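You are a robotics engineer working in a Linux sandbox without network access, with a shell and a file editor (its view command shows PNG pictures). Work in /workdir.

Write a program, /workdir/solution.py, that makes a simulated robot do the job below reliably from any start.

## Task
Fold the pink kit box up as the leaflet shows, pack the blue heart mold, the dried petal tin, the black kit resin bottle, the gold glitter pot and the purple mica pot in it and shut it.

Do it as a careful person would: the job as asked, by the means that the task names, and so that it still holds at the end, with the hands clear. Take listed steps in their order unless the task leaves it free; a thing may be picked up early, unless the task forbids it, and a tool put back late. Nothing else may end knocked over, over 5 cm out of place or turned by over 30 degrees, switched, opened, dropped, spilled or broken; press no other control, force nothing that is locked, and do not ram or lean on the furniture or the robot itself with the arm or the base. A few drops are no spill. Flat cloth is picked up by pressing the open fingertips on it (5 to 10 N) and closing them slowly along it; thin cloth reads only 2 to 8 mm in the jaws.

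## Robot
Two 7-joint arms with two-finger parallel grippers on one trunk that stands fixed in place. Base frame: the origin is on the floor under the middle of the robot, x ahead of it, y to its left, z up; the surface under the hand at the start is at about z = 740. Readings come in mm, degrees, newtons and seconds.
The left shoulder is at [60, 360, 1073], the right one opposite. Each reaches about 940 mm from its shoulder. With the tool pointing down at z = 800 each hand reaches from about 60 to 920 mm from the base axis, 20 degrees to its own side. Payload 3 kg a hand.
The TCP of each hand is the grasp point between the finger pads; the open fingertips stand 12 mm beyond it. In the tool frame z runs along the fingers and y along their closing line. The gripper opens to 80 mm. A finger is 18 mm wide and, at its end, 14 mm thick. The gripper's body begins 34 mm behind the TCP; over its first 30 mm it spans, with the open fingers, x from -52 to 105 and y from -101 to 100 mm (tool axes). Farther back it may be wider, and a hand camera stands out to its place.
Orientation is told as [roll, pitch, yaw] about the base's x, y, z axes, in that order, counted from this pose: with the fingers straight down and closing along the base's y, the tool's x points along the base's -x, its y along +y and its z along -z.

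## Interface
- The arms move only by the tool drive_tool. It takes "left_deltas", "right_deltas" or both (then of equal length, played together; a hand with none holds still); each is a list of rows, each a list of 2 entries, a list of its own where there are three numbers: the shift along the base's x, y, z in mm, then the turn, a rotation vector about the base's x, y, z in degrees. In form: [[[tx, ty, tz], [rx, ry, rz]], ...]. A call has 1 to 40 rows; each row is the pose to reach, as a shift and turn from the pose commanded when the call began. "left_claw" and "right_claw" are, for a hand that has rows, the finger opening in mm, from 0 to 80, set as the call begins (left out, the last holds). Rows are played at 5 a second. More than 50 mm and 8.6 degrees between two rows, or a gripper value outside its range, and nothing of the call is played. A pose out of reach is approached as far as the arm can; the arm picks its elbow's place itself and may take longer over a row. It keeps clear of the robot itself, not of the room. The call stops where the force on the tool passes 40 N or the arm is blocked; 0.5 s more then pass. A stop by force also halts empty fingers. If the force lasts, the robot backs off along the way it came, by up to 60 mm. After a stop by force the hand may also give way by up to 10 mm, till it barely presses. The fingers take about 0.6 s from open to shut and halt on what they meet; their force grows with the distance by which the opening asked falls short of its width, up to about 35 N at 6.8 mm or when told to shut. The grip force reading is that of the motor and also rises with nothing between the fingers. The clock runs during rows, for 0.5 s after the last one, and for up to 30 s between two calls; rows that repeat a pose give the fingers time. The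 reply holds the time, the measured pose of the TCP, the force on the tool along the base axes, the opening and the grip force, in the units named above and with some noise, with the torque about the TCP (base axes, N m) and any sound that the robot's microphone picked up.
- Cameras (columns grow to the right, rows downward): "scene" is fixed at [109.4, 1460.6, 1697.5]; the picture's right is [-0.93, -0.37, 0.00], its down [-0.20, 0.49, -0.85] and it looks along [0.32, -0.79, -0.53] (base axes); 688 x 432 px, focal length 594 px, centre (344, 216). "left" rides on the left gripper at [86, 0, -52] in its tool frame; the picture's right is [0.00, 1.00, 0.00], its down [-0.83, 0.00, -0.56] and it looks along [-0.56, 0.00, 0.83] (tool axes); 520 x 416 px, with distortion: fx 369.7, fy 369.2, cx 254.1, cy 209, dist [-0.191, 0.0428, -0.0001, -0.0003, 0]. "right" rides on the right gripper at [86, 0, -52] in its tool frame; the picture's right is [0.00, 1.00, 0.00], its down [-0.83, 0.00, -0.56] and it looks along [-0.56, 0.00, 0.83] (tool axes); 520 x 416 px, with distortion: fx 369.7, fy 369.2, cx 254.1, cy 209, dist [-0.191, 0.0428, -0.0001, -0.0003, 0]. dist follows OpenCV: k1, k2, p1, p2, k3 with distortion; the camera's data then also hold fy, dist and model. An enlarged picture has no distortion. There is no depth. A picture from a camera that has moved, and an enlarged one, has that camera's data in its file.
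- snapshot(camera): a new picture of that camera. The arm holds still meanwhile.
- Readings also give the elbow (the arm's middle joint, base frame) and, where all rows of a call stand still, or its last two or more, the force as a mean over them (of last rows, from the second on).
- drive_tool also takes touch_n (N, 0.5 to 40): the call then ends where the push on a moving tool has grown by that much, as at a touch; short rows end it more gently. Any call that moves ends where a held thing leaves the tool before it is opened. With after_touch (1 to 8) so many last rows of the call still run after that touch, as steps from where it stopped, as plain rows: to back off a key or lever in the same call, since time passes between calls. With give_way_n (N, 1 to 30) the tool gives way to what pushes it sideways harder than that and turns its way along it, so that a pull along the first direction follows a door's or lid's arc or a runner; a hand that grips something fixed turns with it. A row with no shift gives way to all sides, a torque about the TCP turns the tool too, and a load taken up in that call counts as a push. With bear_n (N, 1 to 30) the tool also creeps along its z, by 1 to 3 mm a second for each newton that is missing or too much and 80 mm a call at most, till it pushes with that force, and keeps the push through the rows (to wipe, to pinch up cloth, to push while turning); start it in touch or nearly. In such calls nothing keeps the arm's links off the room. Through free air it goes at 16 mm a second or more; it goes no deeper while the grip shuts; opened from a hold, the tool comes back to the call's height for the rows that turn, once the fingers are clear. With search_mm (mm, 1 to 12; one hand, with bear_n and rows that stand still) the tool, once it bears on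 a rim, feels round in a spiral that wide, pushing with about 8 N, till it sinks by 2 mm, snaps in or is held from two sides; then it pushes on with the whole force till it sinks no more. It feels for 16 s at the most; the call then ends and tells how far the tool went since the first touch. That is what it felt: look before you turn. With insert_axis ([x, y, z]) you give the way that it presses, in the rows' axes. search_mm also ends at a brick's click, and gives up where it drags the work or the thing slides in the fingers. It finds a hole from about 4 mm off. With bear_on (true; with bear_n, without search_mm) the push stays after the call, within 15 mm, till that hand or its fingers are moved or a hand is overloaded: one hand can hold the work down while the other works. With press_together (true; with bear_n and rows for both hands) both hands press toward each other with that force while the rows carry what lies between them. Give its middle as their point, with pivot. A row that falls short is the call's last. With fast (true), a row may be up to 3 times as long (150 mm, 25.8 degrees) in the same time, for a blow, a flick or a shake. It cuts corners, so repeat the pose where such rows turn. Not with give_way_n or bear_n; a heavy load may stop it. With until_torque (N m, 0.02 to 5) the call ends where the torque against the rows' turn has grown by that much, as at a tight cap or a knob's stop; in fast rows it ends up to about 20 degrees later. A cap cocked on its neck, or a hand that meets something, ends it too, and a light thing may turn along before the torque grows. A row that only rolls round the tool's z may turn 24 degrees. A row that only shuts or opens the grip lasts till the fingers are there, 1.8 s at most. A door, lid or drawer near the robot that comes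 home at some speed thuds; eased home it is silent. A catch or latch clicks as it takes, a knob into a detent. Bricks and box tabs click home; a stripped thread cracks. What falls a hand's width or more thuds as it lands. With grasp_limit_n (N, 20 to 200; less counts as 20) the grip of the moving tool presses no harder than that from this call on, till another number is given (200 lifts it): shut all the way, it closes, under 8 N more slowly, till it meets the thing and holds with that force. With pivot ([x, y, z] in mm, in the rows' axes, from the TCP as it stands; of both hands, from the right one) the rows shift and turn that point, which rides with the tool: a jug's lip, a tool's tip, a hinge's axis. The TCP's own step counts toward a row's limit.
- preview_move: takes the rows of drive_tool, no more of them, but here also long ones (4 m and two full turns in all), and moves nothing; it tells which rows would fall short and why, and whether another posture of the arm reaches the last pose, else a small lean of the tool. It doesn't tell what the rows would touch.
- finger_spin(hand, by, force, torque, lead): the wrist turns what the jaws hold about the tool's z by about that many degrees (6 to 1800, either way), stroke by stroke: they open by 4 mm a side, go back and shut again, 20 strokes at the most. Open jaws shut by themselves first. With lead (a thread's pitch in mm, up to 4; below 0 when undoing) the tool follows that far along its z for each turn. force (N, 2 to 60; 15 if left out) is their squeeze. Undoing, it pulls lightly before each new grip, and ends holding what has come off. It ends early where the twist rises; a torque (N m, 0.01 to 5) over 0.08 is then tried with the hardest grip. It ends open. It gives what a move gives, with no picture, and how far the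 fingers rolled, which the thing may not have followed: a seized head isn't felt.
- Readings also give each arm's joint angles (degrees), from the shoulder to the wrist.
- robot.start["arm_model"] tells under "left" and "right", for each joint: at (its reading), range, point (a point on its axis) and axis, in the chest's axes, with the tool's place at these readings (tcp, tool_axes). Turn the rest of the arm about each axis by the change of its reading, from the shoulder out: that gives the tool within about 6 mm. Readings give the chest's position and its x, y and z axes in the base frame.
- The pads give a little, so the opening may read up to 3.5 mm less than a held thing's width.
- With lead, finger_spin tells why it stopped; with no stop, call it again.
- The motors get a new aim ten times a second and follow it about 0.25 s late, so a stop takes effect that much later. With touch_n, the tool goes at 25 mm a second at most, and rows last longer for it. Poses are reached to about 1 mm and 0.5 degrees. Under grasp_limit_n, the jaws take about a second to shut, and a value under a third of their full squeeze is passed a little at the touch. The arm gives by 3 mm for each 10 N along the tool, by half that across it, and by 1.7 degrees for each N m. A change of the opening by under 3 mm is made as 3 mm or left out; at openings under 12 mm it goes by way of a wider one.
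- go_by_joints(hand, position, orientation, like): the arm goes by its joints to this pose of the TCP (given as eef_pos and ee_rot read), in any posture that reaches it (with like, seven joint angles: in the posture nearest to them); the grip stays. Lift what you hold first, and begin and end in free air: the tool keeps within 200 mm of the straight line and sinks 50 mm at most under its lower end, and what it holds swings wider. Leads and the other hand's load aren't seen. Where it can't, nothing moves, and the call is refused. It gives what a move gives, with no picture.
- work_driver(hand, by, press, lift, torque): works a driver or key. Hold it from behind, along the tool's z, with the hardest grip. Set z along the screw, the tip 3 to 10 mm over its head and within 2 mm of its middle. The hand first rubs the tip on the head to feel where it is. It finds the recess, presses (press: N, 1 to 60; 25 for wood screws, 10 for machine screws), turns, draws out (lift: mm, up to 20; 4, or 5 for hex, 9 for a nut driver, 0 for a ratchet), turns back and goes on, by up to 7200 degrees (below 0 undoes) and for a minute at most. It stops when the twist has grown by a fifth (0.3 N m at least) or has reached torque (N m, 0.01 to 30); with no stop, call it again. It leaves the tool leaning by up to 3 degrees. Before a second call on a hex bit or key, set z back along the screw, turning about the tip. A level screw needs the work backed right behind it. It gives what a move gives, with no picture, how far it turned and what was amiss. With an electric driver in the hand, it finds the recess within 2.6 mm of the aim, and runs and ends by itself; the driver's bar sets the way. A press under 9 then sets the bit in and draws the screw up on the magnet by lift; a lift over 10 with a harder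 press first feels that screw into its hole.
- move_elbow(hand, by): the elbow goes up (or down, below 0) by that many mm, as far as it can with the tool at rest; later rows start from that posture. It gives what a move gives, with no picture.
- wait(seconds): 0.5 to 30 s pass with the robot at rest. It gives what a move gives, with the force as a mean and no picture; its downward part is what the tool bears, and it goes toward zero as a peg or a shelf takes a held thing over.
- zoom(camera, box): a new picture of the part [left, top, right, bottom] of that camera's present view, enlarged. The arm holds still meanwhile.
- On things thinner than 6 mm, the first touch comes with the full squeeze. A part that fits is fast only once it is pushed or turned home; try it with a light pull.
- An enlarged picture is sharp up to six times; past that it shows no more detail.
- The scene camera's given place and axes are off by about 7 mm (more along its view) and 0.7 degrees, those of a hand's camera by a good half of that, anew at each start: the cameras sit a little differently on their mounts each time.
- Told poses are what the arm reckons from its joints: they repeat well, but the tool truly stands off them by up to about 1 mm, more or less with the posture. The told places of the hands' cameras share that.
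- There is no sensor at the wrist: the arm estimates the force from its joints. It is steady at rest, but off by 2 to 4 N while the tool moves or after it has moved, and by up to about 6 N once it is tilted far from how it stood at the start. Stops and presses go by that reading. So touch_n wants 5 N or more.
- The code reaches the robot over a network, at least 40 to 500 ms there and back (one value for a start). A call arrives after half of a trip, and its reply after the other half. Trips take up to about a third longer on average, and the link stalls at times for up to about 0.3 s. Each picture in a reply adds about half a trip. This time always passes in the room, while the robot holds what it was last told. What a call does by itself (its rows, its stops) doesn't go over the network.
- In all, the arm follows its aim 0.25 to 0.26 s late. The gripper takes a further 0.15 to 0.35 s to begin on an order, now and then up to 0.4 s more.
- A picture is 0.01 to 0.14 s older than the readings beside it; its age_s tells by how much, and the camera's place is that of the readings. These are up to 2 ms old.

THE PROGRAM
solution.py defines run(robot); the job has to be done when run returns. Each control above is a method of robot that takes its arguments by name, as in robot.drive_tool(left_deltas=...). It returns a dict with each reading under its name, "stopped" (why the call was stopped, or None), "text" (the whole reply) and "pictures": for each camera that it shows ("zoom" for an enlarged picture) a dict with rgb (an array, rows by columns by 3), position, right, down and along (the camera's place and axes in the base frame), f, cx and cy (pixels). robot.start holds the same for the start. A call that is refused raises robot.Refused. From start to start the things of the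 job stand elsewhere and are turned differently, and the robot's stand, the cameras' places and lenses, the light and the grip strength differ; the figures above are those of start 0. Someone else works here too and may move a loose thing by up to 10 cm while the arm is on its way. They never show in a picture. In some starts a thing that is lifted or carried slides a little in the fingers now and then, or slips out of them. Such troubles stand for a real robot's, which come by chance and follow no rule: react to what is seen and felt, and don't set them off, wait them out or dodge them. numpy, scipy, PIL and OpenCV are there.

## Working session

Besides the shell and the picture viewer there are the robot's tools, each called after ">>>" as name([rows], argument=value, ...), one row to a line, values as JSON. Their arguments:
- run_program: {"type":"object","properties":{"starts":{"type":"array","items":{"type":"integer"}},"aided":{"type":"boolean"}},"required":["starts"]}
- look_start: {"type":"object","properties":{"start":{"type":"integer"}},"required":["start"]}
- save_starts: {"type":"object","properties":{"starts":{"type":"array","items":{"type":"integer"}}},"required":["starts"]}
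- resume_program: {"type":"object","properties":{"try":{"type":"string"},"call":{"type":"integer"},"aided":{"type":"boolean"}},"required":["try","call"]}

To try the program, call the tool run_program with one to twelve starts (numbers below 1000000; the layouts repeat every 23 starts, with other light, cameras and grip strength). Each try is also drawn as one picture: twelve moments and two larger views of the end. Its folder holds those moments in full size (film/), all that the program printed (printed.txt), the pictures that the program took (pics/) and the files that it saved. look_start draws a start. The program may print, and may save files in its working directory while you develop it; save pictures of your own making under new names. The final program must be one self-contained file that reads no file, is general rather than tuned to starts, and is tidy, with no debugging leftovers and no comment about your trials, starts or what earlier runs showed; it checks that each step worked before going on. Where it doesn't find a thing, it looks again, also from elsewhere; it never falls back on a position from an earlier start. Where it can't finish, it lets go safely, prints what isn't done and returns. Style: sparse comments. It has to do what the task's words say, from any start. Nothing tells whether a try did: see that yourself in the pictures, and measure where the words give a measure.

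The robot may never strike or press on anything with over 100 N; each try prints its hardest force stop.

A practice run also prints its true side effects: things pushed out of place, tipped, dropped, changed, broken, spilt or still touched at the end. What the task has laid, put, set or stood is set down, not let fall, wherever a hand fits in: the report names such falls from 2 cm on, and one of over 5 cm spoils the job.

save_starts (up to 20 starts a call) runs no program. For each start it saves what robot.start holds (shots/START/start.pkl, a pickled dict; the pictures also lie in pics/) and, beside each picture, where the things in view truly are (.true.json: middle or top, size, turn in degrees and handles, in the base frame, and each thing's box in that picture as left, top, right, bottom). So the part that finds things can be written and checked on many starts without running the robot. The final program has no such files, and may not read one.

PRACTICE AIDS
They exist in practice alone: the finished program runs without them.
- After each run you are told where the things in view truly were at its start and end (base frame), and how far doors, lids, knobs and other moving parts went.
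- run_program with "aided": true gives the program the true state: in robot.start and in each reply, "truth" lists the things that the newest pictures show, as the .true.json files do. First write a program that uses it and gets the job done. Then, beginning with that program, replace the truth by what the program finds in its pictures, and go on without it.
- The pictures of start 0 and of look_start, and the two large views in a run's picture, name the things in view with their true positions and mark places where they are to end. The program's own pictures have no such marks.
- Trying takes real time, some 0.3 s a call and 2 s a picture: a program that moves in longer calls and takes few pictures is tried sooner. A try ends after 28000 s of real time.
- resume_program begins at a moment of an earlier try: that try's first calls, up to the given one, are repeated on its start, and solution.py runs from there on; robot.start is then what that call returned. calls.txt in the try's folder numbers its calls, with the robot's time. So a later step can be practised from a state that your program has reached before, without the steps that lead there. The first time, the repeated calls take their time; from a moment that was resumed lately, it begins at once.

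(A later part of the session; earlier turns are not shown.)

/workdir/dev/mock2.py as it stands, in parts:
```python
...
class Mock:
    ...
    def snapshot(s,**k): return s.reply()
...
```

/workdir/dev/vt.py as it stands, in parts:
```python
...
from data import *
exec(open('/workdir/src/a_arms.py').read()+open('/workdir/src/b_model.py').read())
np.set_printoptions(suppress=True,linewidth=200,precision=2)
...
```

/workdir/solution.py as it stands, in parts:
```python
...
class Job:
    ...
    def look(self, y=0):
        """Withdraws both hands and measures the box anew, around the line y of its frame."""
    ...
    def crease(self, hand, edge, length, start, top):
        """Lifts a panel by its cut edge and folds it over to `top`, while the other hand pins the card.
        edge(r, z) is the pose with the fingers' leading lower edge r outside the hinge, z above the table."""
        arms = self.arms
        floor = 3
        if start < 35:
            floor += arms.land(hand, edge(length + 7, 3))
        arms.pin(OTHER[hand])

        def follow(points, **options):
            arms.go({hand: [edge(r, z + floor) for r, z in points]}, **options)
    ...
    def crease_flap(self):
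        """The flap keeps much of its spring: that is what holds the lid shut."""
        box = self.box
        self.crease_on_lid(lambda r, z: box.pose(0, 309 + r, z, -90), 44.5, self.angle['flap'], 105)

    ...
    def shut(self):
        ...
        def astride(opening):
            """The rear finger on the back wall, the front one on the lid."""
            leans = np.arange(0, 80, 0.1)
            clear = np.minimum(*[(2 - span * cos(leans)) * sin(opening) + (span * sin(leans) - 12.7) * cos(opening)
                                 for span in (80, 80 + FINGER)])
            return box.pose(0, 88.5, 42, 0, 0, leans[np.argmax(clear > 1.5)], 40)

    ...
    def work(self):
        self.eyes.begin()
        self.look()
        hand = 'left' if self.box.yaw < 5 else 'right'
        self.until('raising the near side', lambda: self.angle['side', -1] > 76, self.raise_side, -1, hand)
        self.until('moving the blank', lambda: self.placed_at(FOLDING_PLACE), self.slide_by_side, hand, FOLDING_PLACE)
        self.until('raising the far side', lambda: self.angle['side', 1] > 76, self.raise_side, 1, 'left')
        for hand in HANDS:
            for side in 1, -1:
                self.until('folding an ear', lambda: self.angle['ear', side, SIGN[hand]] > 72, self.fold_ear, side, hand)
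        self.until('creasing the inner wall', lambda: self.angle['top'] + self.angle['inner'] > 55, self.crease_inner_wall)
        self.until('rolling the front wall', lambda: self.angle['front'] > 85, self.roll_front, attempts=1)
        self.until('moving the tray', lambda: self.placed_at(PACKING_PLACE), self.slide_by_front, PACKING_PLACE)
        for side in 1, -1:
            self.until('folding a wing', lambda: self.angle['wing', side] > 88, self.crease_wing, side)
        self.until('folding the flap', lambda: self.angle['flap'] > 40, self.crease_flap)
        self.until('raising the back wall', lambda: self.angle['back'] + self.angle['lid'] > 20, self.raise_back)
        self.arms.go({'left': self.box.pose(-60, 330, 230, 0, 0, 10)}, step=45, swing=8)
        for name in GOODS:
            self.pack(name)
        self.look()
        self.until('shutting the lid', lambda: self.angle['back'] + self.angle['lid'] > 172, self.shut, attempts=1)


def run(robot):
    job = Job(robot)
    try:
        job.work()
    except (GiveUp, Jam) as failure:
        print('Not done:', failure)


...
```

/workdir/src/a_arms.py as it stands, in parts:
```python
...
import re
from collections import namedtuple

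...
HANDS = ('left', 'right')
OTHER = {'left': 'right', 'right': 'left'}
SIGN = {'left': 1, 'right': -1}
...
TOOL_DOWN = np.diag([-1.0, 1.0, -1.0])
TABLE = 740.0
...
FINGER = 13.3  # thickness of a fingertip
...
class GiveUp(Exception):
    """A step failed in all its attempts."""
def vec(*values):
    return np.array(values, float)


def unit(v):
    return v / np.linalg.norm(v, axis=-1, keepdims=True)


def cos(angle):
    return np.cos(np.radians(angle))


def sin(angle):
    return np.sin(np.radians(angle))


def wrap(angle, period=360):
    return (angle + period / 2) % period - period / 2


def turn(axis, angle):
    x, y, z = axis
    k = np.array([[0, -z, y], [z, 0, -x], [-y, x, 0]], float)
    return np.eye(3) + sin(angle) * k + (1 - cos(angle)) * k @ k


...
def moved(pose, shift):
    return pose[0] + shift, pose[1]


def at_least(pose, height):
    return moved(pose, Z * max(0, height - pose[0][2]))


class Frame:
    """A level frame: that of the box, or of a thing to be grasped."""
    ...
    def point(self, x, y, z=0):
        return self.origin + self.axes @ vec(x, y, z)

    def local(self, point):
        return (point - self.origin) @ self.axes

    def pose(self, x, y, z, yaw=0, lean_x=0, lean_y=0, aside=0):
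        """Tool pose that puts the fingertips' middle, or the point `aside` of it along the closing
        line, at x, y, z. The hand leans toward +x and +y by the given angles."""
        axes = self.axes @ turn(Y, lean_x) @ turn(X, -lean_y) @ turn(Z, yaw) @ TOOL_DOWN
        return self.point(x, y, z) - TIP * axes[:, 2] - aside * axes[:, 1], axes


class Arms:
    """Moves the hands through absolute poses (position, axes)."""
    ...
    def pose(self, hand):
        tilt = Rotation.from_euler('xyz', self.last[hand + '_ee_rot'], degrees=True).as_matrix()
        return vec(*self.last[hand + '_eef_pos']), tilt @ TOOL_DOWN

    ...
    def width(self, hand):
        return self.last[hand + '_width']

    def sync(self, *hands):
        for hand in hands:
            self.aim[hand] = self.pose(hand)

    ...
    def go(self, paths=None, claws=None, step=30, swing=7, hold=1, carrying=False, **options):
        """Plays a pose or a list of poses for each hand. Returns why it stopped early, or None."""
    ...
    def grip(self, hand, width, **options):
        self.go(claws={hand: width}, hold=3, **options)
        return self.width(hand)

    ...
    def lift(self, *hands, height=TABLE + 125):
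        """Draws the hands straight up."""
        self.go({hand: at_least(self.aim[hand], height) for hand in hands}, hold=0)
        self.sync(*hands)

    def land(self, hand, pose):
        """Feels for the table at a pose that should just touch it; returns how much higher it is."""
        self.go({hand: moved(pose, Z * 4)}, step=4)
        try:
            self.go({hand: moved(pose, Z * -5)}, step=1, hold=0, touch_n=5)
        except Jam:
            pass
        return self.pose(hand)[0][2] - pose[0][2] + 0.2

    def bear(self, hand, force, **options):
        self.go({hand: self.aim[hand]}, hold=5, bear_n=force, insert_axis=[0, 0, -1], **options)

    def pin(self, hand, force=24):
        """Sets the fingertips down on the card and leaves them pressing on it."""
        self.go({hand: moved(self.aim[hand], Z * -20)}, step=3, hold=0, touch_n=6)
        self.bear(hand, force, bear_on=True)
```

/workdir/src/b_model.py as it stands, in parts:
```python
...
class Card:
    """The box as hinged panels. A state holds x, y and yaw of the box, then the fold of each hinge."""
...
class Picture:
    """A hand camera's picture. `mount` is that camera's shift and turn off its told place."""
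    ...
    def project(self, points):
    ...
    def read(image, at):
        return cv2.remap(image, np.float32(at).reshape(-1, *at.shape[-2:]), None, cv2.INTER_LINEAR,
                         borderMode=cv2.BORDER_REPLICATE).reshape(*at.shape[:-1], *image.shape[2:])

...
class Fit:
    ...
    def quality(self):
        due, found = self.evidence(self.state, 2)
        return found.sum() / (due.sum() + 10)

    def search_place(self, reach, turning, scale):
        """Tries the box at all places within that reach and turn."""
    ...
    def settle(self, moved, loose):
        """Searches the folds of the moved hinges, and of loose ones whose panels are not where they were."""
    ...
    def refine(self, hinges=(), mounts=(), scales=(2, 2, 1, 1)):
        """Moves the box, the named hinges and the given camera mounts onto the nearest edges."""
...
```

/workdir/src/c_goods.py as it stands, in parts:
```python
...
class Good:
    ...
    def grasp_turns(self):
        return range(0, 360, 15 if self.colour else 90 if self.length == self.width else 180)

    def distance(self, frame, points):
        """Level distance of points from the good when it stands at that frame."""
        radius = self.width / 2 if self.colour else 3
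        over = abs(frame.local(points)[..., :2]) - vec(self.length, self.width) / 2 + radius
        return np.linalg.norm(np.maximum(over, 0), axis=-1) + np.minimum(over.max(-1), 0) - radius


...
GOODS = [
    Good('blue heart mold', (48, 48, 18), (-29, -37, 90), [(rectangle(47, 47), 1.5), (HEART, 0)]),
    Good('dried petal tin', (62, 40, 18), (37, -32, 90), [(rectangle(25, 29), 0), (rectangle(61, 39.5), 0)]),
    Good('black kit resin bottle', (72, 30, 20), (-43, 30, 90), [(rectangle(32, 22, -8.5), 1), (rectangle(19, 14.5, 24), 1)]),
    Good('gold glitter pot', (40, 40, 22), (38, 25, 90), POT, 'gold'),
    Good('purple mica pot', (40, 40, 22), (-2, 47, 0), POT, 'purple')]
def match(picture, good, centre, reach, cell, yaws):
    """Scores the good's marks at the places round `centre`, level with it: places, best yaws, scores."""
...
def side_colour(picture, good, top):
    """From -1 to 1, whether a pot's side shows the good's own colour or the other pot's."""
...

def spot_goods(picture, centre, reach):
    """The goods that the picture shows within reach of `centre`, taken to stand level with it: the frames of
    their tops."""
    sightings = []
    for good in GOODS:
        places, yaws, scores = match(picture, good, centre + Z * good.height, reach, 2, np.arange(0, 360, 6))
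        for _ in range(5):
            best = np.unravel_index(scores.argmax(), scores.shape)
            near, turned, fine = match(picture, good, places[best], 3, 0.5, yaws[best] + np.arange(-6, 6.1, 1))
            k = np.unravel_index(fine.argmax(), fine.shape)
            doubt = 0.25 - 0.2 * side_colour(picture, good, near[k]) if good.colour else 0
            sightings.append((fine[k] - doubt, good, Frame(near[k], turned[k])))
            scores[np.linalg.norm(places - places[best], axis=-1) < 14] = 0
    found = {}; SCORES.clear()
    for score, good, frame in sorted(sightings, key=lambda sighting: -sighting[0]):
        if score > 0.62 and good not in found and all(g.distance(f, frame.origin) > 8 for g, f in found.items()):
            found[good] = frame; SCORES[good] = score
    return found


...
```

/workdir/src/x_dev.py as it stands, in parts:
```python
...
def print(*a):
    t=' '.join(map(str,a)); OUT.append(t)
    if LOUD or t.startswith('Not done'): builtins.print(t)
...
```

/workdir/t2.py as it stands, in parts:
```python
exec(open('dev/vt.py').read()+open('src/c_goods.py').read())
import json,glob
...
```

```bash
cd /workdir; python3 - <<'E'
s=open('src/c_goods.py').read()
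a=s.index("def spot_goods")
s=s[:a]+'''def spot_goods(picture, centre, reach, goods=GOODS):
    """The goods that the picture shows within reach of `centre`, taken to stand level with it.
    Gives for each its score and the frame of its foot."""
    sightings = []
    for good in goods:
        places, yaws, scores = match(picture, good, centre + Z * good.height, reach, 2, np.arange(0, 360, 6))
        for _ in range(5):
            best = np.unravel_index(scores.argmax(), scores.shape)
            near, turned, fine = match(picture, good, places[best], 3, 0.5, yaws[best] + np.arange(-6, 7))
            k = np.unravel_index(fine.argmax(), fine.shape)
            doubt = 0.25 - 0.2 * side_colour(picture, good, near[k]) if good.colour else 0
            sightings.append((fine[k] - doubt, good, Frame(near[k] - Z * good.height, turned[k])))
            scores[np.linalg.norm(places - places[best], axis=-1) < 14] = 0
    found = {}
    for score, good, frame in sorted(sightings, key=lambda sighting: -sighting[0]):
        if score > 0.62 and good not in found and all(g.distance(f, frame.origin) > 8 for g, (_, f) in found.items()):
            found[good] = score, frame
    return found
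'''
s=s.replace('''    def distance(self, frame''','''    def rim(self, frame):
        if self.colour:
            return np.array([frame.point(cos(a) * self.width / 2, sin(a) * self.width / 2) for a in range(0, 360, 30)])
        return np.array([frame.point(x * self.length / 2, y * self.width / 2) for x in (-1, 0, 1) for y in (-1, 0, 1)])

    def distance(self, frame''')
open('src/c_goods.py','w').write(s)
E
cat > src/c_eyes.py <<'E'


CAMERA, SIGHT = vec(86, 0, -52), unit(vec(-0.56, 0, 0.83))
BOARD = 8.0


def view(target, yaw, distance, pitch=0):
    """The tool pose whose camera looks at the target from that distance."""
    axes = turn(Z, yaw) @ turn(Y, pitch) @ TOOL_DOWN
    return target - axes @ (SIGHT * distance + CAMERA), axes


def box_views(centre, distance):
    """Two views that stand apart along x as well as y, so that no edge is ambiguous in both."""
    return {'left': view(centre + vec(30, 95, 0), -85, distance), 'right': view(centre - Y * 95, 30, distance)}


class Eyes:
    """Keeps track of the box and the goods with the hand cameras."""

    def __init__(self, robot, arms):
        self.robot, self.arms, self.card = robot, arms, Card()
        self.mounts = {hand: np.zeros(6) for hand in HANDS}
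        self.state, self.loose, self.goods = None, list(self.card.index), {}

    @property
    def box(self):
        return Frame((*self.state[:2], TABLE), self.state[2])

    def angle(self, name):
        return self.state[self.card.index[name]]

    def fix(self, folds):
        """Takes these hinges to be locked at the given folds."""
        for name, angle in folds.items():
            self.state[self.card.index[name]] = angle
        self.loose = [name for name in self.loose if name not in folds]

    def picture(self, hand):
        return Picture(self.robot.snapshot(camera=hand)['pictures'][hand], self.mounts[hand])

    def shoot(self, views):
        self.arms.withdraw(views)
        return [self.picture(hand) for hand in views]

    def find_blank(self):
        """Searches the table for the flat blank, and calibrates the camera mounts on it."""
        for x, y in (650, 180), (650, 180), (680, 0), (720, 300):
            centre = vec(x, y, TABLE)
            pictures = self.shoot({h: view(centre + Y * 110 * SIGN[h], -20 * SIGN[h], 480) for h in HANDS})
            fit = Fit(self.card, pictures, np.r_[x, y, np.zeros(1 + len(self.card.index))])
            fit.search_place(170, 55, 7)
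            fit.search_place(16, 4, 2)
            fit.refine(mounts=self.mounts.values(), scales=(4, 2, 2))
            if fit.quality() > 0.5:
                centre = vec(*fit.state[:2], TABLE)
                pictures += self.shoot({'left': view(centre + vec(20, 190, 0), 0, 300),
                                        'right': view(centre - Y * 100, 100, 300)})
                pictures += self.shoot(box_views(centre, 320))
                fit.refine(mounts=self.mounts.values(), scales=(4, 2, 2, 1, 1))
                if all(Fit(self.card, [picture], fit.state).quality() > 0.5 for picture in pictures):
                    self.state = fit.state
                    return
            for mount in self.mounts.values():
                mount[:] = 0
        raise GiveUp('finding the flat box')

    def track(self, y=0, folds=None, place=None, distance=320):
        """Measures the box anew, round the line y of its frame. `folds` and `place` are what the last step
        should have brought about; they are weighed against its having changed nothing."""
        folds, hoped = folds or {}, self.state.copy()
        hoped[[self.card.index[name] for name in folds]] = list(folds.values())
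        if place:
            hoped[:3] = *place.origin[:2], place.yaw
        for distance, search in (distance, (20, 5, 4)), (460, (130, 35, 7)), (520, (200, 50, 7)):
            pictures = self.shoot(box_views(Frame((*hoped[:2], TABLE), hoped[2]).point(0, y), distance))
            fits = [Fit(self.card, pictures, state) for state in (hoped, self.state)]
            for fit in fits:
                fit.search_place(*search)
                fit.refine(scales=(4, 4, 2))
                fit.settle(folds, self.loose)
            fit = max(fits, key=lambda fit: fit.score(fit.state, 2))
            if fit.quality() > 0.55:
                self.state = fit.state
                return
        raise GiveUp('finding the box')

    def lid_gap(self):
        """The angle by which the lid stands ajar: where the print on it agrees between the two cameras."""
        pictures = self.shoot(box_views(self.box.origin, 420))
        face = np.stack(np.meshgrid(np.arange(-70, 71), np.arange(160, 291), [-1.5]), -1)[:, :, 0]
        state, back, lid = self.state.copy(), self.card.index['back'], self.card.index['lid']

        def agreement(gap):
            state[[back, lid]] = 90, 90 - gap
            rotation, shift = (part[lid - 2] for part in self.card.place(state))
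            prints = [p.read(p.rgb[..., 1], p.project(face @ rotation.T + shift)) for p in pictures]
            prints = [(cv2.GaussianBlur(p, (0, 0), 1.5) - cv2.GaussianBlur(p, (0, 0), 6)).ravel() for p in prints]
            return np.corrcoef(prints)[0, 1]

        best, gap = max((agreement(gap), gap) for gap in np.arange(-4, 25, 0.5))
        return gap if best > 0.35 else 90

    def inside(self, point):
        return (abs(self.box.local(point)[:2]) < 90).all()

    def look_into_box(self):
        """Measures the box from the right hand and notes which goods lie in it."""
        for _ in range(2):
            picture, = self.shoot({'right': view(self.box.origin, self.box.yaw, 290, 12)})
            fit = Fit(self.card, [picture], self.state)
            fit.search_place(12, 4, 2)
            fit.refine()
            if fit.quality() > 0.55:
                self.state = fit.state
                break
            self.track()
        self.goods = {good: frame for good, frame in self.goods.items() if not self.inside(frame.origin)}
        for good, (score, frame) in spot_goods(picture, self.box.point(0, 0, 3), 90).items():
            if self.inside(frame.origin) and (score > 0.7 or good not in self.goods):
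                self.goods[good] = frame

    def search(self, good, first=0):
        """Scans the table until it sees the good; returns whether it did."""
        spots = [(680, -150), (620, -270), (780, -200), (790, 20), (580, -110)]
        for x, y in spots[first:] + spots[:first]:
            centre = vec(x, y, TABLE + BOARD)
            picture, = self.shoot({'right': view(centre, 0, 360, 15)})
            for other, (score, frame) in spot_goods(picture, centre, 200).items():
                if other not in self.goods or score > 0.75 and not self.inside(self.goods[other].origin):
                    self.goods[other] = frame
            if good in self.goods:
                return True
        return False

    def look_at(self, good, reach, among=GOODS):
        """Measures the good anew from where the hand stands; returns whether it is still within that reach."""
        picture, (x, y, _) = self.picture('right'), self.goods.pop(good).origin
        levels = (3,) if self.inside(vec(x, y, TABLE)) else (BOARD, 0)
        seen = max((spot_goods(picture, vec(x, y, TABLE + level), reach, among) for level in levels),
                   key=lambda seen: seen.get(good, [0])[0])
        self.goods.update({g: frame for g, (score, frame) in seen.items() if score > (0.68 if g is good else 0.8)})
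        return good in self.goods
E
python3 - <<'E'
s=open('/workdir/src/a_arms.py').read()
s=s.replace('''    def land(self, hand, pose):''','''    def withdraw(self, targets):
        """Lifts the hands off the work, opens them and brings them to poses in free air."""
        self.lift(*targets)
        paths = {h: [at_least(moved(self.aim[h], Y * 25 * SIGN[h]), TABLE + 170), pose] for h, pose in targets.items()}
        self.go(paths, dict.fromkeys(targets, 80), step=45, swing=8, hold=2)
        self.sync(*targets)

    def land(self, hand, pose):''')
s=s.replace('''        self.go({hand: at_least(self.aim[hand], height) for hand in hands}, hold=0)
        self.sync(*hands)''','''        if any(self.aim[hand][0][2] < height - 5 for hand in hands):
            self.go({hand: at_least(self.aim[hand], height) for hand in hands}, hold=0)
            self.sync(*hands)''')
open('/workdir/src/a_arms.py','w').write(s)
E
cat > src/d_job.py <<'E'


FOLDING_PLACE = Frame((595, 215, TABLE), -8)
PACKING_PLACE = Frame((598, 82, TABLE), -9)


class Job:
    def __init__(self, robot):
        self.arms = Arms(robot)
        self.eyes = Eyes(robot, self.arms)
        self.angle = self.eyes.angle
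        self.attempt, self.faults = 0, []

    @property
    def box(self):
        return self.eyes.box

    def crease(self, hand, edge, length, start, top):
        """Lifts a panel by its cut edge and folds it over to `top`, while the other hand pins the card.
        edge(r, z) is the pose with the fingers' leading lower edge r outside the hinge, z above the table."""
        arms = self.arms
        floor, pressed = 3, length - 7.5 - 1.5 * self.attempt
        if start < 35:
            floor += arms.land(hand, edge(length + 7, 3))
        arms.pin(OTHER[hand], 25)

        def follow(points, **options):
            arms.go({hand: [edge(r, z + floor) for r, z in points]}, **options)

        def arc(radius, angles):
            return [((radius - a / 15) * cos(a), (radius - a / 15) * sin(a)) for a in angles]

        def behind(angles):
            return [((length - 6) * cos(a) + 1.5 * sin(a) - 3, 1.5 + (length - 6) * sin(a) - 1.5 * cos(a))
                    for a in angles]

        # The edge creeps off the fingertips as it rises, so a second pass takes it from below.
        path = []
        if start < 10:
            follow(arc(pressed, (0, 0, 0, 0, 3, 10, 20, 30, 40)), step=4, hold=0)
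            path = [(length + 8, 22), (length + 8, 6)]
        if start < 35:
            path += [(length + 4, 2), (pressed - 2, 2)] + arc(pressed - 2, (3, 8, 18, 33))
        path += arc(length - 9.5, (55,)) + arc(length - 6, (78,))
        follow(path + behind(a for a in (90, 105, 120, 135, 145, 155, 165, 175) if a <= top), step=4)
        if top > 160:
            arms.bear(hand, 14)
        follow(behind(a for a in (160, 140, 120, 100) if a < top) + [(10, length + 15)], step=12, hold=0)

    def raise_side(self, side, hand):
        box, k, start = self.box, SIGN[hand], self.angle(('side', side))

        def edge(r, z):
            return box.pose(side * (91.5 + FINGER + r), 58 * k, z, -90 * k, 0, 15 * k)

        self.arms.reach({hand: edge(60, 14 if start < 35 else 40),
                         OTHER[hand]: box.pose(-12 * side, -60 * k, 12, 0, 0, -15 * k)}, dict.fromkeys(HANDS, 0))
        self.crease(hand, edge, 52, start, 175)

    def slide_by_side(self, hand, goal):
        arms, box, k = self.arms, self.box, SIGN[hand]

        def wall(frame, x):
            return frame.pose(x, 58 * k, 30, -90 * k, 0, 15 * k)

        arms.go({OTHER[hand]: moved(arms.aim[OTHER[hand]], Y * -90 * k)}, hold=0)
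        arms.reach({hand: wall(box, -91.5 - 40 * cos(self.angle(('side', -1))))}, {hand: 50})
        arms.go({hand: wall(box, -91.5)}, {hand: 0}, step=2, hold=3)
        arms.go({hand: wall(goal, -91.5)}, step=8, swing=2)
        arms.grip(hand, 40)

    def fold_ear(self, side, hand):
        arms, box, k, gap = self.arms, self.box, SIGN[hand], 56

        def pad(x, y, z):
            return box.pose(side * (x + gap / 2), k * y, z, -90 * k, 0, 15 * k)

        arms.reach({hand: pad(150, 120, 13), OTHER[hand]: box.pose(0, -102 * k, 12, 0, 0, -15 * k)},
                   {hand: gap, OTHER[hand]: 0})
        arms.pin(OTHER[hand], 16)
        # Pushed low and far from its hinge, the ear does not tip the side wall over.
        sweep = [pad(91.5 - 47 * sin(a), 92 + 47 * cos(a), 12) for a in (-40, -20, 0, 20, 40, 60, 80)]
        arms.go({hand: sweep + [pad(46, 84, 16), pad(50, 68, 20), pad(53, 56, 21)]}, step=9)
        # The outer finger backs the side wall while the inner one presses the ear against it.
        arms.go({hand: pad(84 - gap / 2, 56, 21)}, {hand: 19}, step=8, hold=3)
        arms.go({hand: [pad(50, 56, 21), pad(50, 80, 22), pad(50, 90, 40), pad(50, 95, 70)]}, {hand: gap},
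                step=12, hold=0)

    def reach_front(self, pose, width):
        self.arms.reach({'left': self.box.pose(-21, 55, 14, -31, 3, 14), 'right': pose}, {'left': 0, 'right': width})

    def crease_inner_wall(self):
        arms, box, deeper = self.arms, self.box, 1.5 * self.attempt

        def edge(r, z, lean=0):
            return box.pose(20, -139.5 - r, z, 0, 0, -lean, FINGER)

        def behind(a, lean, r=46):
            return edge(r * cos(a) + 1.5 * sin(a) - 3, 1.5 + r * sin(a) - 1.5 * cos(a), lean)

        self.reach_front(edge(66.5, 13), 0)
        floor = arms.land('right', edge(64.5, 0))
        arms.pin('left')
        rise = [(50.5, 0)] * 4 + [(50.5, 2), (50, 10), (48.5, 20), (44.5, 30), (37.5, 38), (25.5, 42), (10.5, 45)]
        arms.go({'right': [edge(r - deeper, z + floor) for r, z in rise]}, step=3, hold=0)
        arms.go({'right': [behind(90, 5), behind(110, 10), behind(130, 14), behind(145, 15)]}, step=4, hold=2)
        arms.go({'right': [behind(120, 12, 50), behind(100, 10, 55), edge(10.5, 70, 10)]}, step=12, hold=0)

    def roll_front(self):
        arms, box, start = self.arms, self.box, self.angle('front')

        def pinch(a):
            lean = 10 - a / 5
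            return box.pose(20, -86.5 - 53 * cos(a) - 33 * sin(lean), 1.5 + 53 * sin(a) + 33 * cos(lean), 0, 0, -lean)

        def pad(out, z, lean, width):
            return box.pose(20, -86.5 - out, z, 0, 0, -lean, -width / 2)

        def push(a):
            return pad(44 * cos(a), 1.5 + 44 * sin(a), 38, 80)

        arms.clicks = 0
        if start > 80:
            arms.reach({'right': box.pose(20, -77, 15)}, {'right': 44})
            return self.latch()
        if start < 18:
            self.reach_front(pinch(0), 60)
            arms.pin('left')
            arms.grip('right', 0)
            arms.go({'right': [pinch(a) for a in (15, 30, 40, 50)]}, step=5)
        else:
            self.reach_front(pad(80, 60, 10, 80), 80)
            arms.pin('left')
        arms.go({'right': [pad(80, 60, 10, 80), pad(75, 25, 38, 80), pad(62, 13, 38, 80)]}, {'right': 80}, step=12)
        # The outer finger raises the front wall, no further than upright, where it would lever the ears;
        # the inner one rolls the inner wall down.
        arms.go({'right': [pad(44, 13, 38, 80)] + [push(a) for a in (25, 40, 55, 70, 80, 85)]},
                step=4, swing=3, hold=2)
        for stage in (3.5, 45, 38, 42), (3.5, 33, 35, 42), (3, 26, 28, 36), (2.5, 22, 20, 30), (2, 20, 15, 24):
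            arms.go({'right': pad(*stage)}, {'right': stage[3]}, step=8, swing=3, hold=2)
        arms.lift('left')
        arms.go({'left': moved(arms.aim['left'], vec(0, 90, 20))}, hold=0)
        arms.go({'right': pad(2, 14, 0, 24)}, step=3, swing=3, hold=0)
        self.latch()

    def latch(self):
        """Squeezes the double wall. Rocking walks the tabs over the floor; letting go while pushing down
        sets them in their slots, with a click each."""
        arms, box = self.arms, self.box
        for _ in range(5):
            arms.go({'right': box.pose(20, -79, 15)}, {'right': 0}, step=3, hold=2)
            for _ in range(3):
                if arms.width('right') < 10.5:
                    break
                arms.go({'right': [box.pose(20, -80, 15, 0, 0, lean) for lean in (8, -8, -8, 3)]}, swing=3)
            arms.go({'right': box.pose(20, -82, 10, 0, 0, 3)}, step=1.5, hold=2)
            arms.grip('right', 15)
            if arms.clicks >= 2:
                break
        arms.grip('right', 36)

    def slide_by_front(self, goal):
        arms = self.arms
        arms.reach({'right': self.box.pose(20, -83, 20)}, {'right': 40})
        arms.grip('right', 0)
        arms.go({'right': goal.pose(20, -83, 20)}, step=10, swing=2)
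        arms.grip('right', 40)

    def crease_on_lid(self, edge, length, start, top):
        self.arms.reach({'left': edge(length + 8, 14 if start < 35 else 36),
                         'right': self.box.pose(0, 178, 14, 90, 0, -20)}, dict.fromkeys(HANDS, 0))
        self.crease('left', edge, length, start, top)

    def crease_wing(self, side):
        box = self.box
        self.crease_on_lid(lambda r, z: box.pose(side * (87 + FINGER + r), 258, z, -90, 0, 17),
                           44, self.angle(('wing', side)), 175)

    def crease_flap(self):
        """The flap keeps much of its spring: that is what holds the lid shut."""
        box = self.box
        self.crease_on_lid(lambda r, z: box.pose(0, 309.5 + r, z, -90), 44.5, self.angle('flap'), 105)

    def raise_back(self):
        arms, box = self.arms, self.box

        def flap(a, out=0):
            lean = 25 - 0.72 * a
            return box.pose(0, 86.5 + 211.5 * cos(a) + 24 * sin(lean) + out, 1.5 + 211.5 * sin(a) + 24 * cos(lean),
                            0, 0, lean)

        arms.reach({'left': flap(0, 5), 'right': box.pose(-25, -83, 33, 0, -27)}, {'left': 70, 'right': 40})
        arms.go({'left': flap(0)}, dict.fromkeys(HANDS, 0), step=3, hold=3)
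        arms.go({'left': [flap(a) for a in (10, 20, 30, 45, 60, 75, 85, 93, 93, 80, 65, 52)]}, step=12, swing=4)
        arms.go(claws={'left': 60, 'right': 40}, hold=3)
        arms.go({h: moved(arms.aim[h], Z * 60) for h in HANDS}, hold=0)

    def room(self, good, frame, opening):
        """How far the fingers, so wide open at that frame, stay from the other goods and the box's walls."""
        tips = np.array([frame.point(x, side * (opening / 2 + y)) for x in (-9, 0, 9) for side in (-1, 1)
                         for y in (0, FINGER)])
        x, y = abs(self.box.local(tips)[:, :2]).T
        walls = abs(np.maximum(x - 91.5, y - 85)) - 12
        between_ears = (x < 20) & (self.box.local(tips)[:, 1] > 0)
        return min(walls[~between_ears].min(initial=99), self.spacing(good, tips))

    def spacing(self, good, points):
        return min((other.distance(frame, points).min() for other, frame in self.eyes.goods.items()
                    if other is not good), default=99)

    def stowed(self, good, frame):
        """Whether the good would lie in the box, clear of where the lid's wings and flap come down."""
        x, y, _ = self.box.local(good.rim(frame)).T
        return abs(x).max() < 80 and y.min() > -70 and y.max() < 79

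    def packed(self, good):
        return good in self.eyes.goods and self.stowed(good, self.eyes.goods[good])

    def grasp(self, good):
        """The frame and the opening with which the fingers have room to take the good."""
        place = self.eyes.goods[good]
        options = [(Frame(place.origin, wrap(place.yaw + angle - 40) + 40), good.width + spare)
                   for angle in good.grasp_turns() for spare in (24, 14, 8)]
        return max((option for option in options if -65 < option[0].yaw < 145),
                   key=lambda option: min(self.room(good, *option), 5) + option[1] / 10 - abs(option[0].yaw) / 60)

    def slot(self, good):
        """The good's own place in the box or, if something lies in the way there, the nearest free one."""
        x, y, yaw = good.slot
        shifts = sorted(((dx, dy) for dx in range(-120, 121, 4) for dy in range(-120, 121, 4)
                         if abs(x + dx) < 62 and abs(y + dy) < 62), key=np.linalg.norm)
        for dx, dy in shifts:
            for heading in yaw, 90 - yaw:
                frame = Frame(self.box.point(x + dx, y + dy, 3), self.box.yaw + heading)
                if (self.stowed(good, frame) and self.spacing(good, good.rim(frame)) > 2.5
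                        and self.room(good, frame, good.width + 7) > 1):
                    return frame
        return Frame(self.box.point(x, y, 3), self.box.yaw + yaw)

    def pick(self, good):
        """Returns the frame at which the good was gripped, or None."""
        arms, eyes = self.arms, self.eyes
        for height, reach, among in (115, 120, GOODS), (max(42, TABLE + 66 - eyes.goods[good].origin[2]), 24, [good]):
            frame, opening = self.grasp(good)
            over = frame.pose(0, 0, height)
            arms.go({'right': [at_least(arms.aim['right'], over[0][2]), over]}, {'right': opening}, step=40, hold=2)
            if not eyes.look_at(good, reach, among):
                return None
        frame, opening = self.grasp(good)
        frame = Frame(at_least((frame.origin, None), TABLE + 3)[0], frame.yaw)
        arms.go({'right': frame.pose(0, 0, 30)}, {'right': opening}, step=12, hold=0)
        if not arms.go({'right': frame.pose(0, 0, 8)}, step=5, touch_n=9):
            if abs(arms.grip('right', 0, grasp_limit_n=28) - good.width) < 5:
                return frame
            arms.grip('right', opening)
        return None

    def set_down(self, frame, good):
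        """Carries the good to that frame and lets it go if it stands at the right height there.
        Returns whether the hand is empty."""
        arms, high = self.arms, TABLE + 92
        above = [at_least(arms.aim['right'], high), at_least(frame.pose(0, 0, 8), high)]
        if not arms.go({'right': above}, carrying=True):
            arms.go({'right': frame.pose(0, 0, 5.5)}, step=4, touch_n=8, carrying=True)
        if arms.width('right') < good.width - 8:
            return True
        if arms.pose('right')[0][2] > frame.pose(0, 0, 19)[0][2]:
            return False
        arms.grip('right', arms.width('right') + 8)
        return True

    def pack(self, good):
        if good not in self.eyes.goods and not self.eyes.search(good, self.attempt % 5):
            return
        taken = self.pick(good)
        self.eyes.goods.pop(good, None)
        if taken:
            try:
                empty = self.set_down(self.slot(good), good)
            except Jam:
                empty = False
            if not empty and not self.set_down(taken, good):
                self.let_go()

    def shut(self):
        arms, box = self.arms, self.box

        def on_lid(back, lid, along, lean):
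            """The front finger on the lid's outer face, that far from its hinge."""
            total = back + lid
            off = 1.5 + FINGER * max(0, sin(total + lean))
            y = 86.5 + 53.2 * cos(back) + along * cos(total) + off * sin(total)
            z = 1.5 + 53.2 * sin(back) + along * sin(total) - off * cos(total)
            return box.pose(0, y, z, 0, 0, lean, -40)

        def astride(gap):
            """The rear finger on the back wall, the front one on the lid."""
            leans = np.arange(0, 80, 0.1)
            clear = np.minimum(*[(2 - span * cos(leans)) * sin(gap) + (span * sin(leans) - 12.7) * cos(gap)
                                 for span in (80, 80 + FINGER)])
            return box.pose(0, 88.5, 42, 0, 0, leans[np.argmax(clear > 1.5)], 40)

        def before(y, z, lean=40):
            return box.pose(0, y, z, 90, 0, -lean)

        back, lid = self.angle('back'), self.angle('lid')
        under = moved(on_lid(back, lid, 140, 50), box.axes @ vec(0, 60, 0))
        arms.go({'left': [at_least(moved(arms.aim['left'], Y * 60), TABLE + 230), at_least(under, TABLE + 230)]},
                step=45, swing=8, hold=0)
        arms.reach({'left': under, 'right': before(-99, 35, 30)}, {'left': 80, 'right': 0})
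        # Drawing the lid outward while pushing it makes the back wall rise first.
        arms.go({'left': [on_lid(back, lid, 140, 50), on_lid(45, 20, 140, 50), on_lid(60, 22, 138, 50),
                          on_lid(75, 24, 136, 50), on_lid(88, 27, 134, 50), on_lid(88, 42, 134, 42),
                          on_lid(86, 38, 100, 34), on_lid(86, 38, 60, 28), on_lid(88, 47, 61, 28),
                          on_lid(88, 47, 62, 46)]}, step=10, swing=4)
        arms.go({'left': astride(37)}, step=5, swing=3)
        arms.go({'right': [before(-130, 60), before(-135, 105)]})
        arms.go({'left': [astride(28), astride(19)]}, step=6, swing=3)
        arms.go({'right': [before(-105, 98), before(-95, 87), before(-85, 78), before(-76, 72)]}, step=5, hold=2)
        arms.go({'left': astride(11)}, step=4, swing=2)
        arms.go({'right': [before(-100, 80), before(-150, 130)]}, step=15)
        arms.go({'left': [astride(5), astride(-1)]}, step=3, swing=2, hold=2)
        arms.go({'left': moved(astride(10), box.axes @ vec(0, 10, 10))}, step=20, hold=0)

    def let_go(self):
        """Loosens what the hands grip, so that they can be lifted without it."""
        widths = {hand: self.arms.width(hand) for hand in HANDS}
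        claws = {hand: min(80, width + 22) for hand, width in widths.items() if 1 < width < 70}
        if claws:
            self.arms.go(claws=claws, hold=3)

    def until(self, what, done, step, look, attempts=4):
        """Repeats a step, with a look after it, until it is done."""
        for self.attempt in range(attempts):
            if done():
                return
            try:
                step()
            except Jam as jam:
                print(f'Stopped while {what}: {jam}')
                self.let_go()
            look()
        if not done():
            raise GiveUp(what)

    def fold(self, what, step, folds, least, y=0):
        """Does a step that should leave the hinges at `folds`, until the first of them is past `least`."""
        self.until(what, lambda: self.angle(next(iter(folds))) > least, step, partial(self.eyes.track, y, folds))

    def slide(self, step, goal, y=0):
        def there():
            return np.linalg.norm(self.box.origin - goal.origin) < 15 and abs(self.box.yaw - goal.yaw) < 4

        self.until('moving the box', there, partial(step, goal), partial(self.eyes.track, y, place=goal))

    def fold_side(self, side, hand):
        folds = {('side', side): 88, ('ear', side, -1): -38, ('ear', side, 1): -38}
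        self.fold('raising a side wall', partial(self.raise_side, side, hand), folds, 76)

    def fold_up(self):
        eyes = self.eyes
        eyes.find_blank()
        hand = 'left' if self.box.yaw < 5 else 'right'
        self.fold_side(-1, hand)
        self.slide(partial(self.slide_by_side, hand), FOLDING_PLACE)
        self.fold_side(1, 'left')
        for hand in HANDS:
            for side in 1, -1:
                self.fold('folding an ear in', partial(self.fold_ear, side, hand), {('ear', side, SIGN[hand]): 82}, 70)
        self.until('creasing the inner wall', lambda: self.angle('top') + self.angle('inner') > 50,
                   self.crease_inner_wall, partial(eyes.track, -30, {'top': 66, 'inner': 7}))
        rolled = {'front': 89.5, 'top': 83, 'inner': 96, ('ear', -1, -1): 90, ('ear', 1, -1): 90}
        self.arms.clicks = 0
        self.until('rolling the inner wall into its slots', lambda: self.angle('front') > 80 and self.arms.clicks >= 2,
                   self.roll_front, partial(eyes.track, 0, rolled))
        eyes.fix({**rolled, ('side', -1): 89, ('side', 1): 89})
        self.slide(self.slide_by_front, PACKING_PLACE, 130)
        for side in 1, -1:
            self.fold('folding a wing', partial(self.crease_wing, side), {('wing', side): 95}, 85, 130)
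        self.fold('folding the flap', self.crease_flap, {'flap': 57}, 38, 130)
        self.until('raising the back wall', lambda: self.angle('back') + self.angle('lid') > 12, self.raise_back,
                   partial(eyes.track, 60, {'back': 20, 'lid': 12, 'flap': 47}, distance=360))

    def pack_all(self):
        self.arms.withdraw({'left': self.box.pose(-60, 330, 230, 0, 0, 10)})
        for last_round in False, True:
            for good in GOODS:
                try:
                    self.until(f'packing the {good.name}', partial(self.packed, good), partial(self.pack, good),
                               self.eyes.look_into_box, 2 if last_round else 5)
                except GiveUp as failure:
                    self.faults += [str(failure)] * last_round

    def shut_up(self):
        gaps = [90]
        self.eyes.track(60, distance=360)
        self.until('shutting the lid', lambda: gaps[-1] < 3, self.shut, lambda: gaps.append(self.eyes.lid_gap()), 3)


def run(robot):
    job = Job(robot)
    try:
        job.fold_up()
        job.pack_all()
        job.shut_up()
    except (GiveUp, Jam) as failure:
        job.faults.append(f'{failure}, and all that follows it')
        with suppress(Jam):
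            job.let_go()
            job.arms.lift(*HANDS, height=TABLE + 200)
    for fault in job.faults:
        print('Not done:', fault)
E
sed -i 's/^from collections import namedtuple$/from collections import namedtuple\nfrom contextlib import suppress\nfrom functools import partial/' src/a_arms.py
cat dev/mock2.py
```

```text
import sys,pickle,json,numpy as np,runpy,io,contextlib
from scipy.spatial.transform import Rotation as Rot
L=runpy.run_path('dev/lib.py')
def load():
    G={'__name__':'m'}; exec(compile(open('solution.py').read(),'solution.py','exec'),G); return G
class Mock:
    class Refused(Exception): pass
    def __init__(s,i,G):
        st=pickle.load(open(f'shots/{i}/start.pkl','rb')); s.G=G
        s.p={h:(np.array(st[h+'_eef_pos']),L['rpy'](*st[h+'_ee_rot'])) for h in ('left','right')}
        s.T={t['name']:t for j in (0,i) for t in json.load(open(f'shots/{j}/pics/000_scene.true.json'))['things'] if 'now' not in t}
        s.w={'left':80,'right':80}; s.start=s.reply(); s.out={}
    def reply(s):
        r=dict(stopped=None,text='time_s',truth=list(s.T.values()),pictures={})
        for h,(p,R) in s.p.items():
            r[h+'_eef_pos']=list(p); r[h+'_ee_rot']=list(Rot.from_matrix(R@L['R0']).as_euler('xyz',degrees=True)); r[h+'_wrist_force']=[0,0,0]; r[h+'_width']=s.w[h]
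        return r
    def drive_tool(s,**k):
        stop=None; rows={h:[(s.p[h][0]+d[0],Rot.from_rotvec(d[1],degrees=True).as_matrix()@s.p[h][1]) for d in k[h+'_deltas']] for h in s.p if h+'_deltas' in k}
        N=len(next(iter(rows.values()))); s.n=getattr(s,'n',0)+N
        c=[];pl=[];d=[]
        for i in sorted(set(list(range(0,N,2))+[N-1])):
            P=[rows[h][i] if h in rows else s.p[h] for h in ('left','right')]
            c.append((L['clearance'](*P),i)); pl.append(L['planner'](*P)); d+=[L['skeleton'](h,rows[h][i])[3] for h in rows]
        if min(c)[0]<8 or min(pl)<12 or max(d)>712: s.out.setdefault(s.G['WHERE'](),[]).append(f'c{min(c)[0]:.0f}@{min(c)[1]}/{N} p{min(pl):.0f} r{max(d):.0f}')
        for h in rows:
            p,R=rows[h][-1]
            if 'touch_n' in k and p[2]<755: p[2]=755; stop='as much as was asked'
            s.p[h]=(p,R); s.w[h]=k.get(h+'_claw',s.w[h])
        r=s.reply(); r['stopped']=stop; return r
    def snapshot(s,**k): return s.reply()
    wait=zoom=snapshot
for i in map(int,sys.argv[1:]):
    G=load(); m=Mock(i,G); J=G['Job']
    def until(self,what,done,step,*a,**k):
        if 'slide' in step.__name__: m.T['pink kit box'].update(centre=list(a[-1].origin),yaw=a[-1].yaw)
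        step(*a)
        if step.__name__=='raise_back': self.angle.update(back=19,lid=16)
        if step.__name__=='raise_side': self.angle['side',a[0]]=88
    J.until=until
    with contextlib.redirect_stdout(io.StringIO()): G['run'](m)
    print(i,'rows',m.n)
    for k,v in m.out.items(): print('  ',k,v)
```

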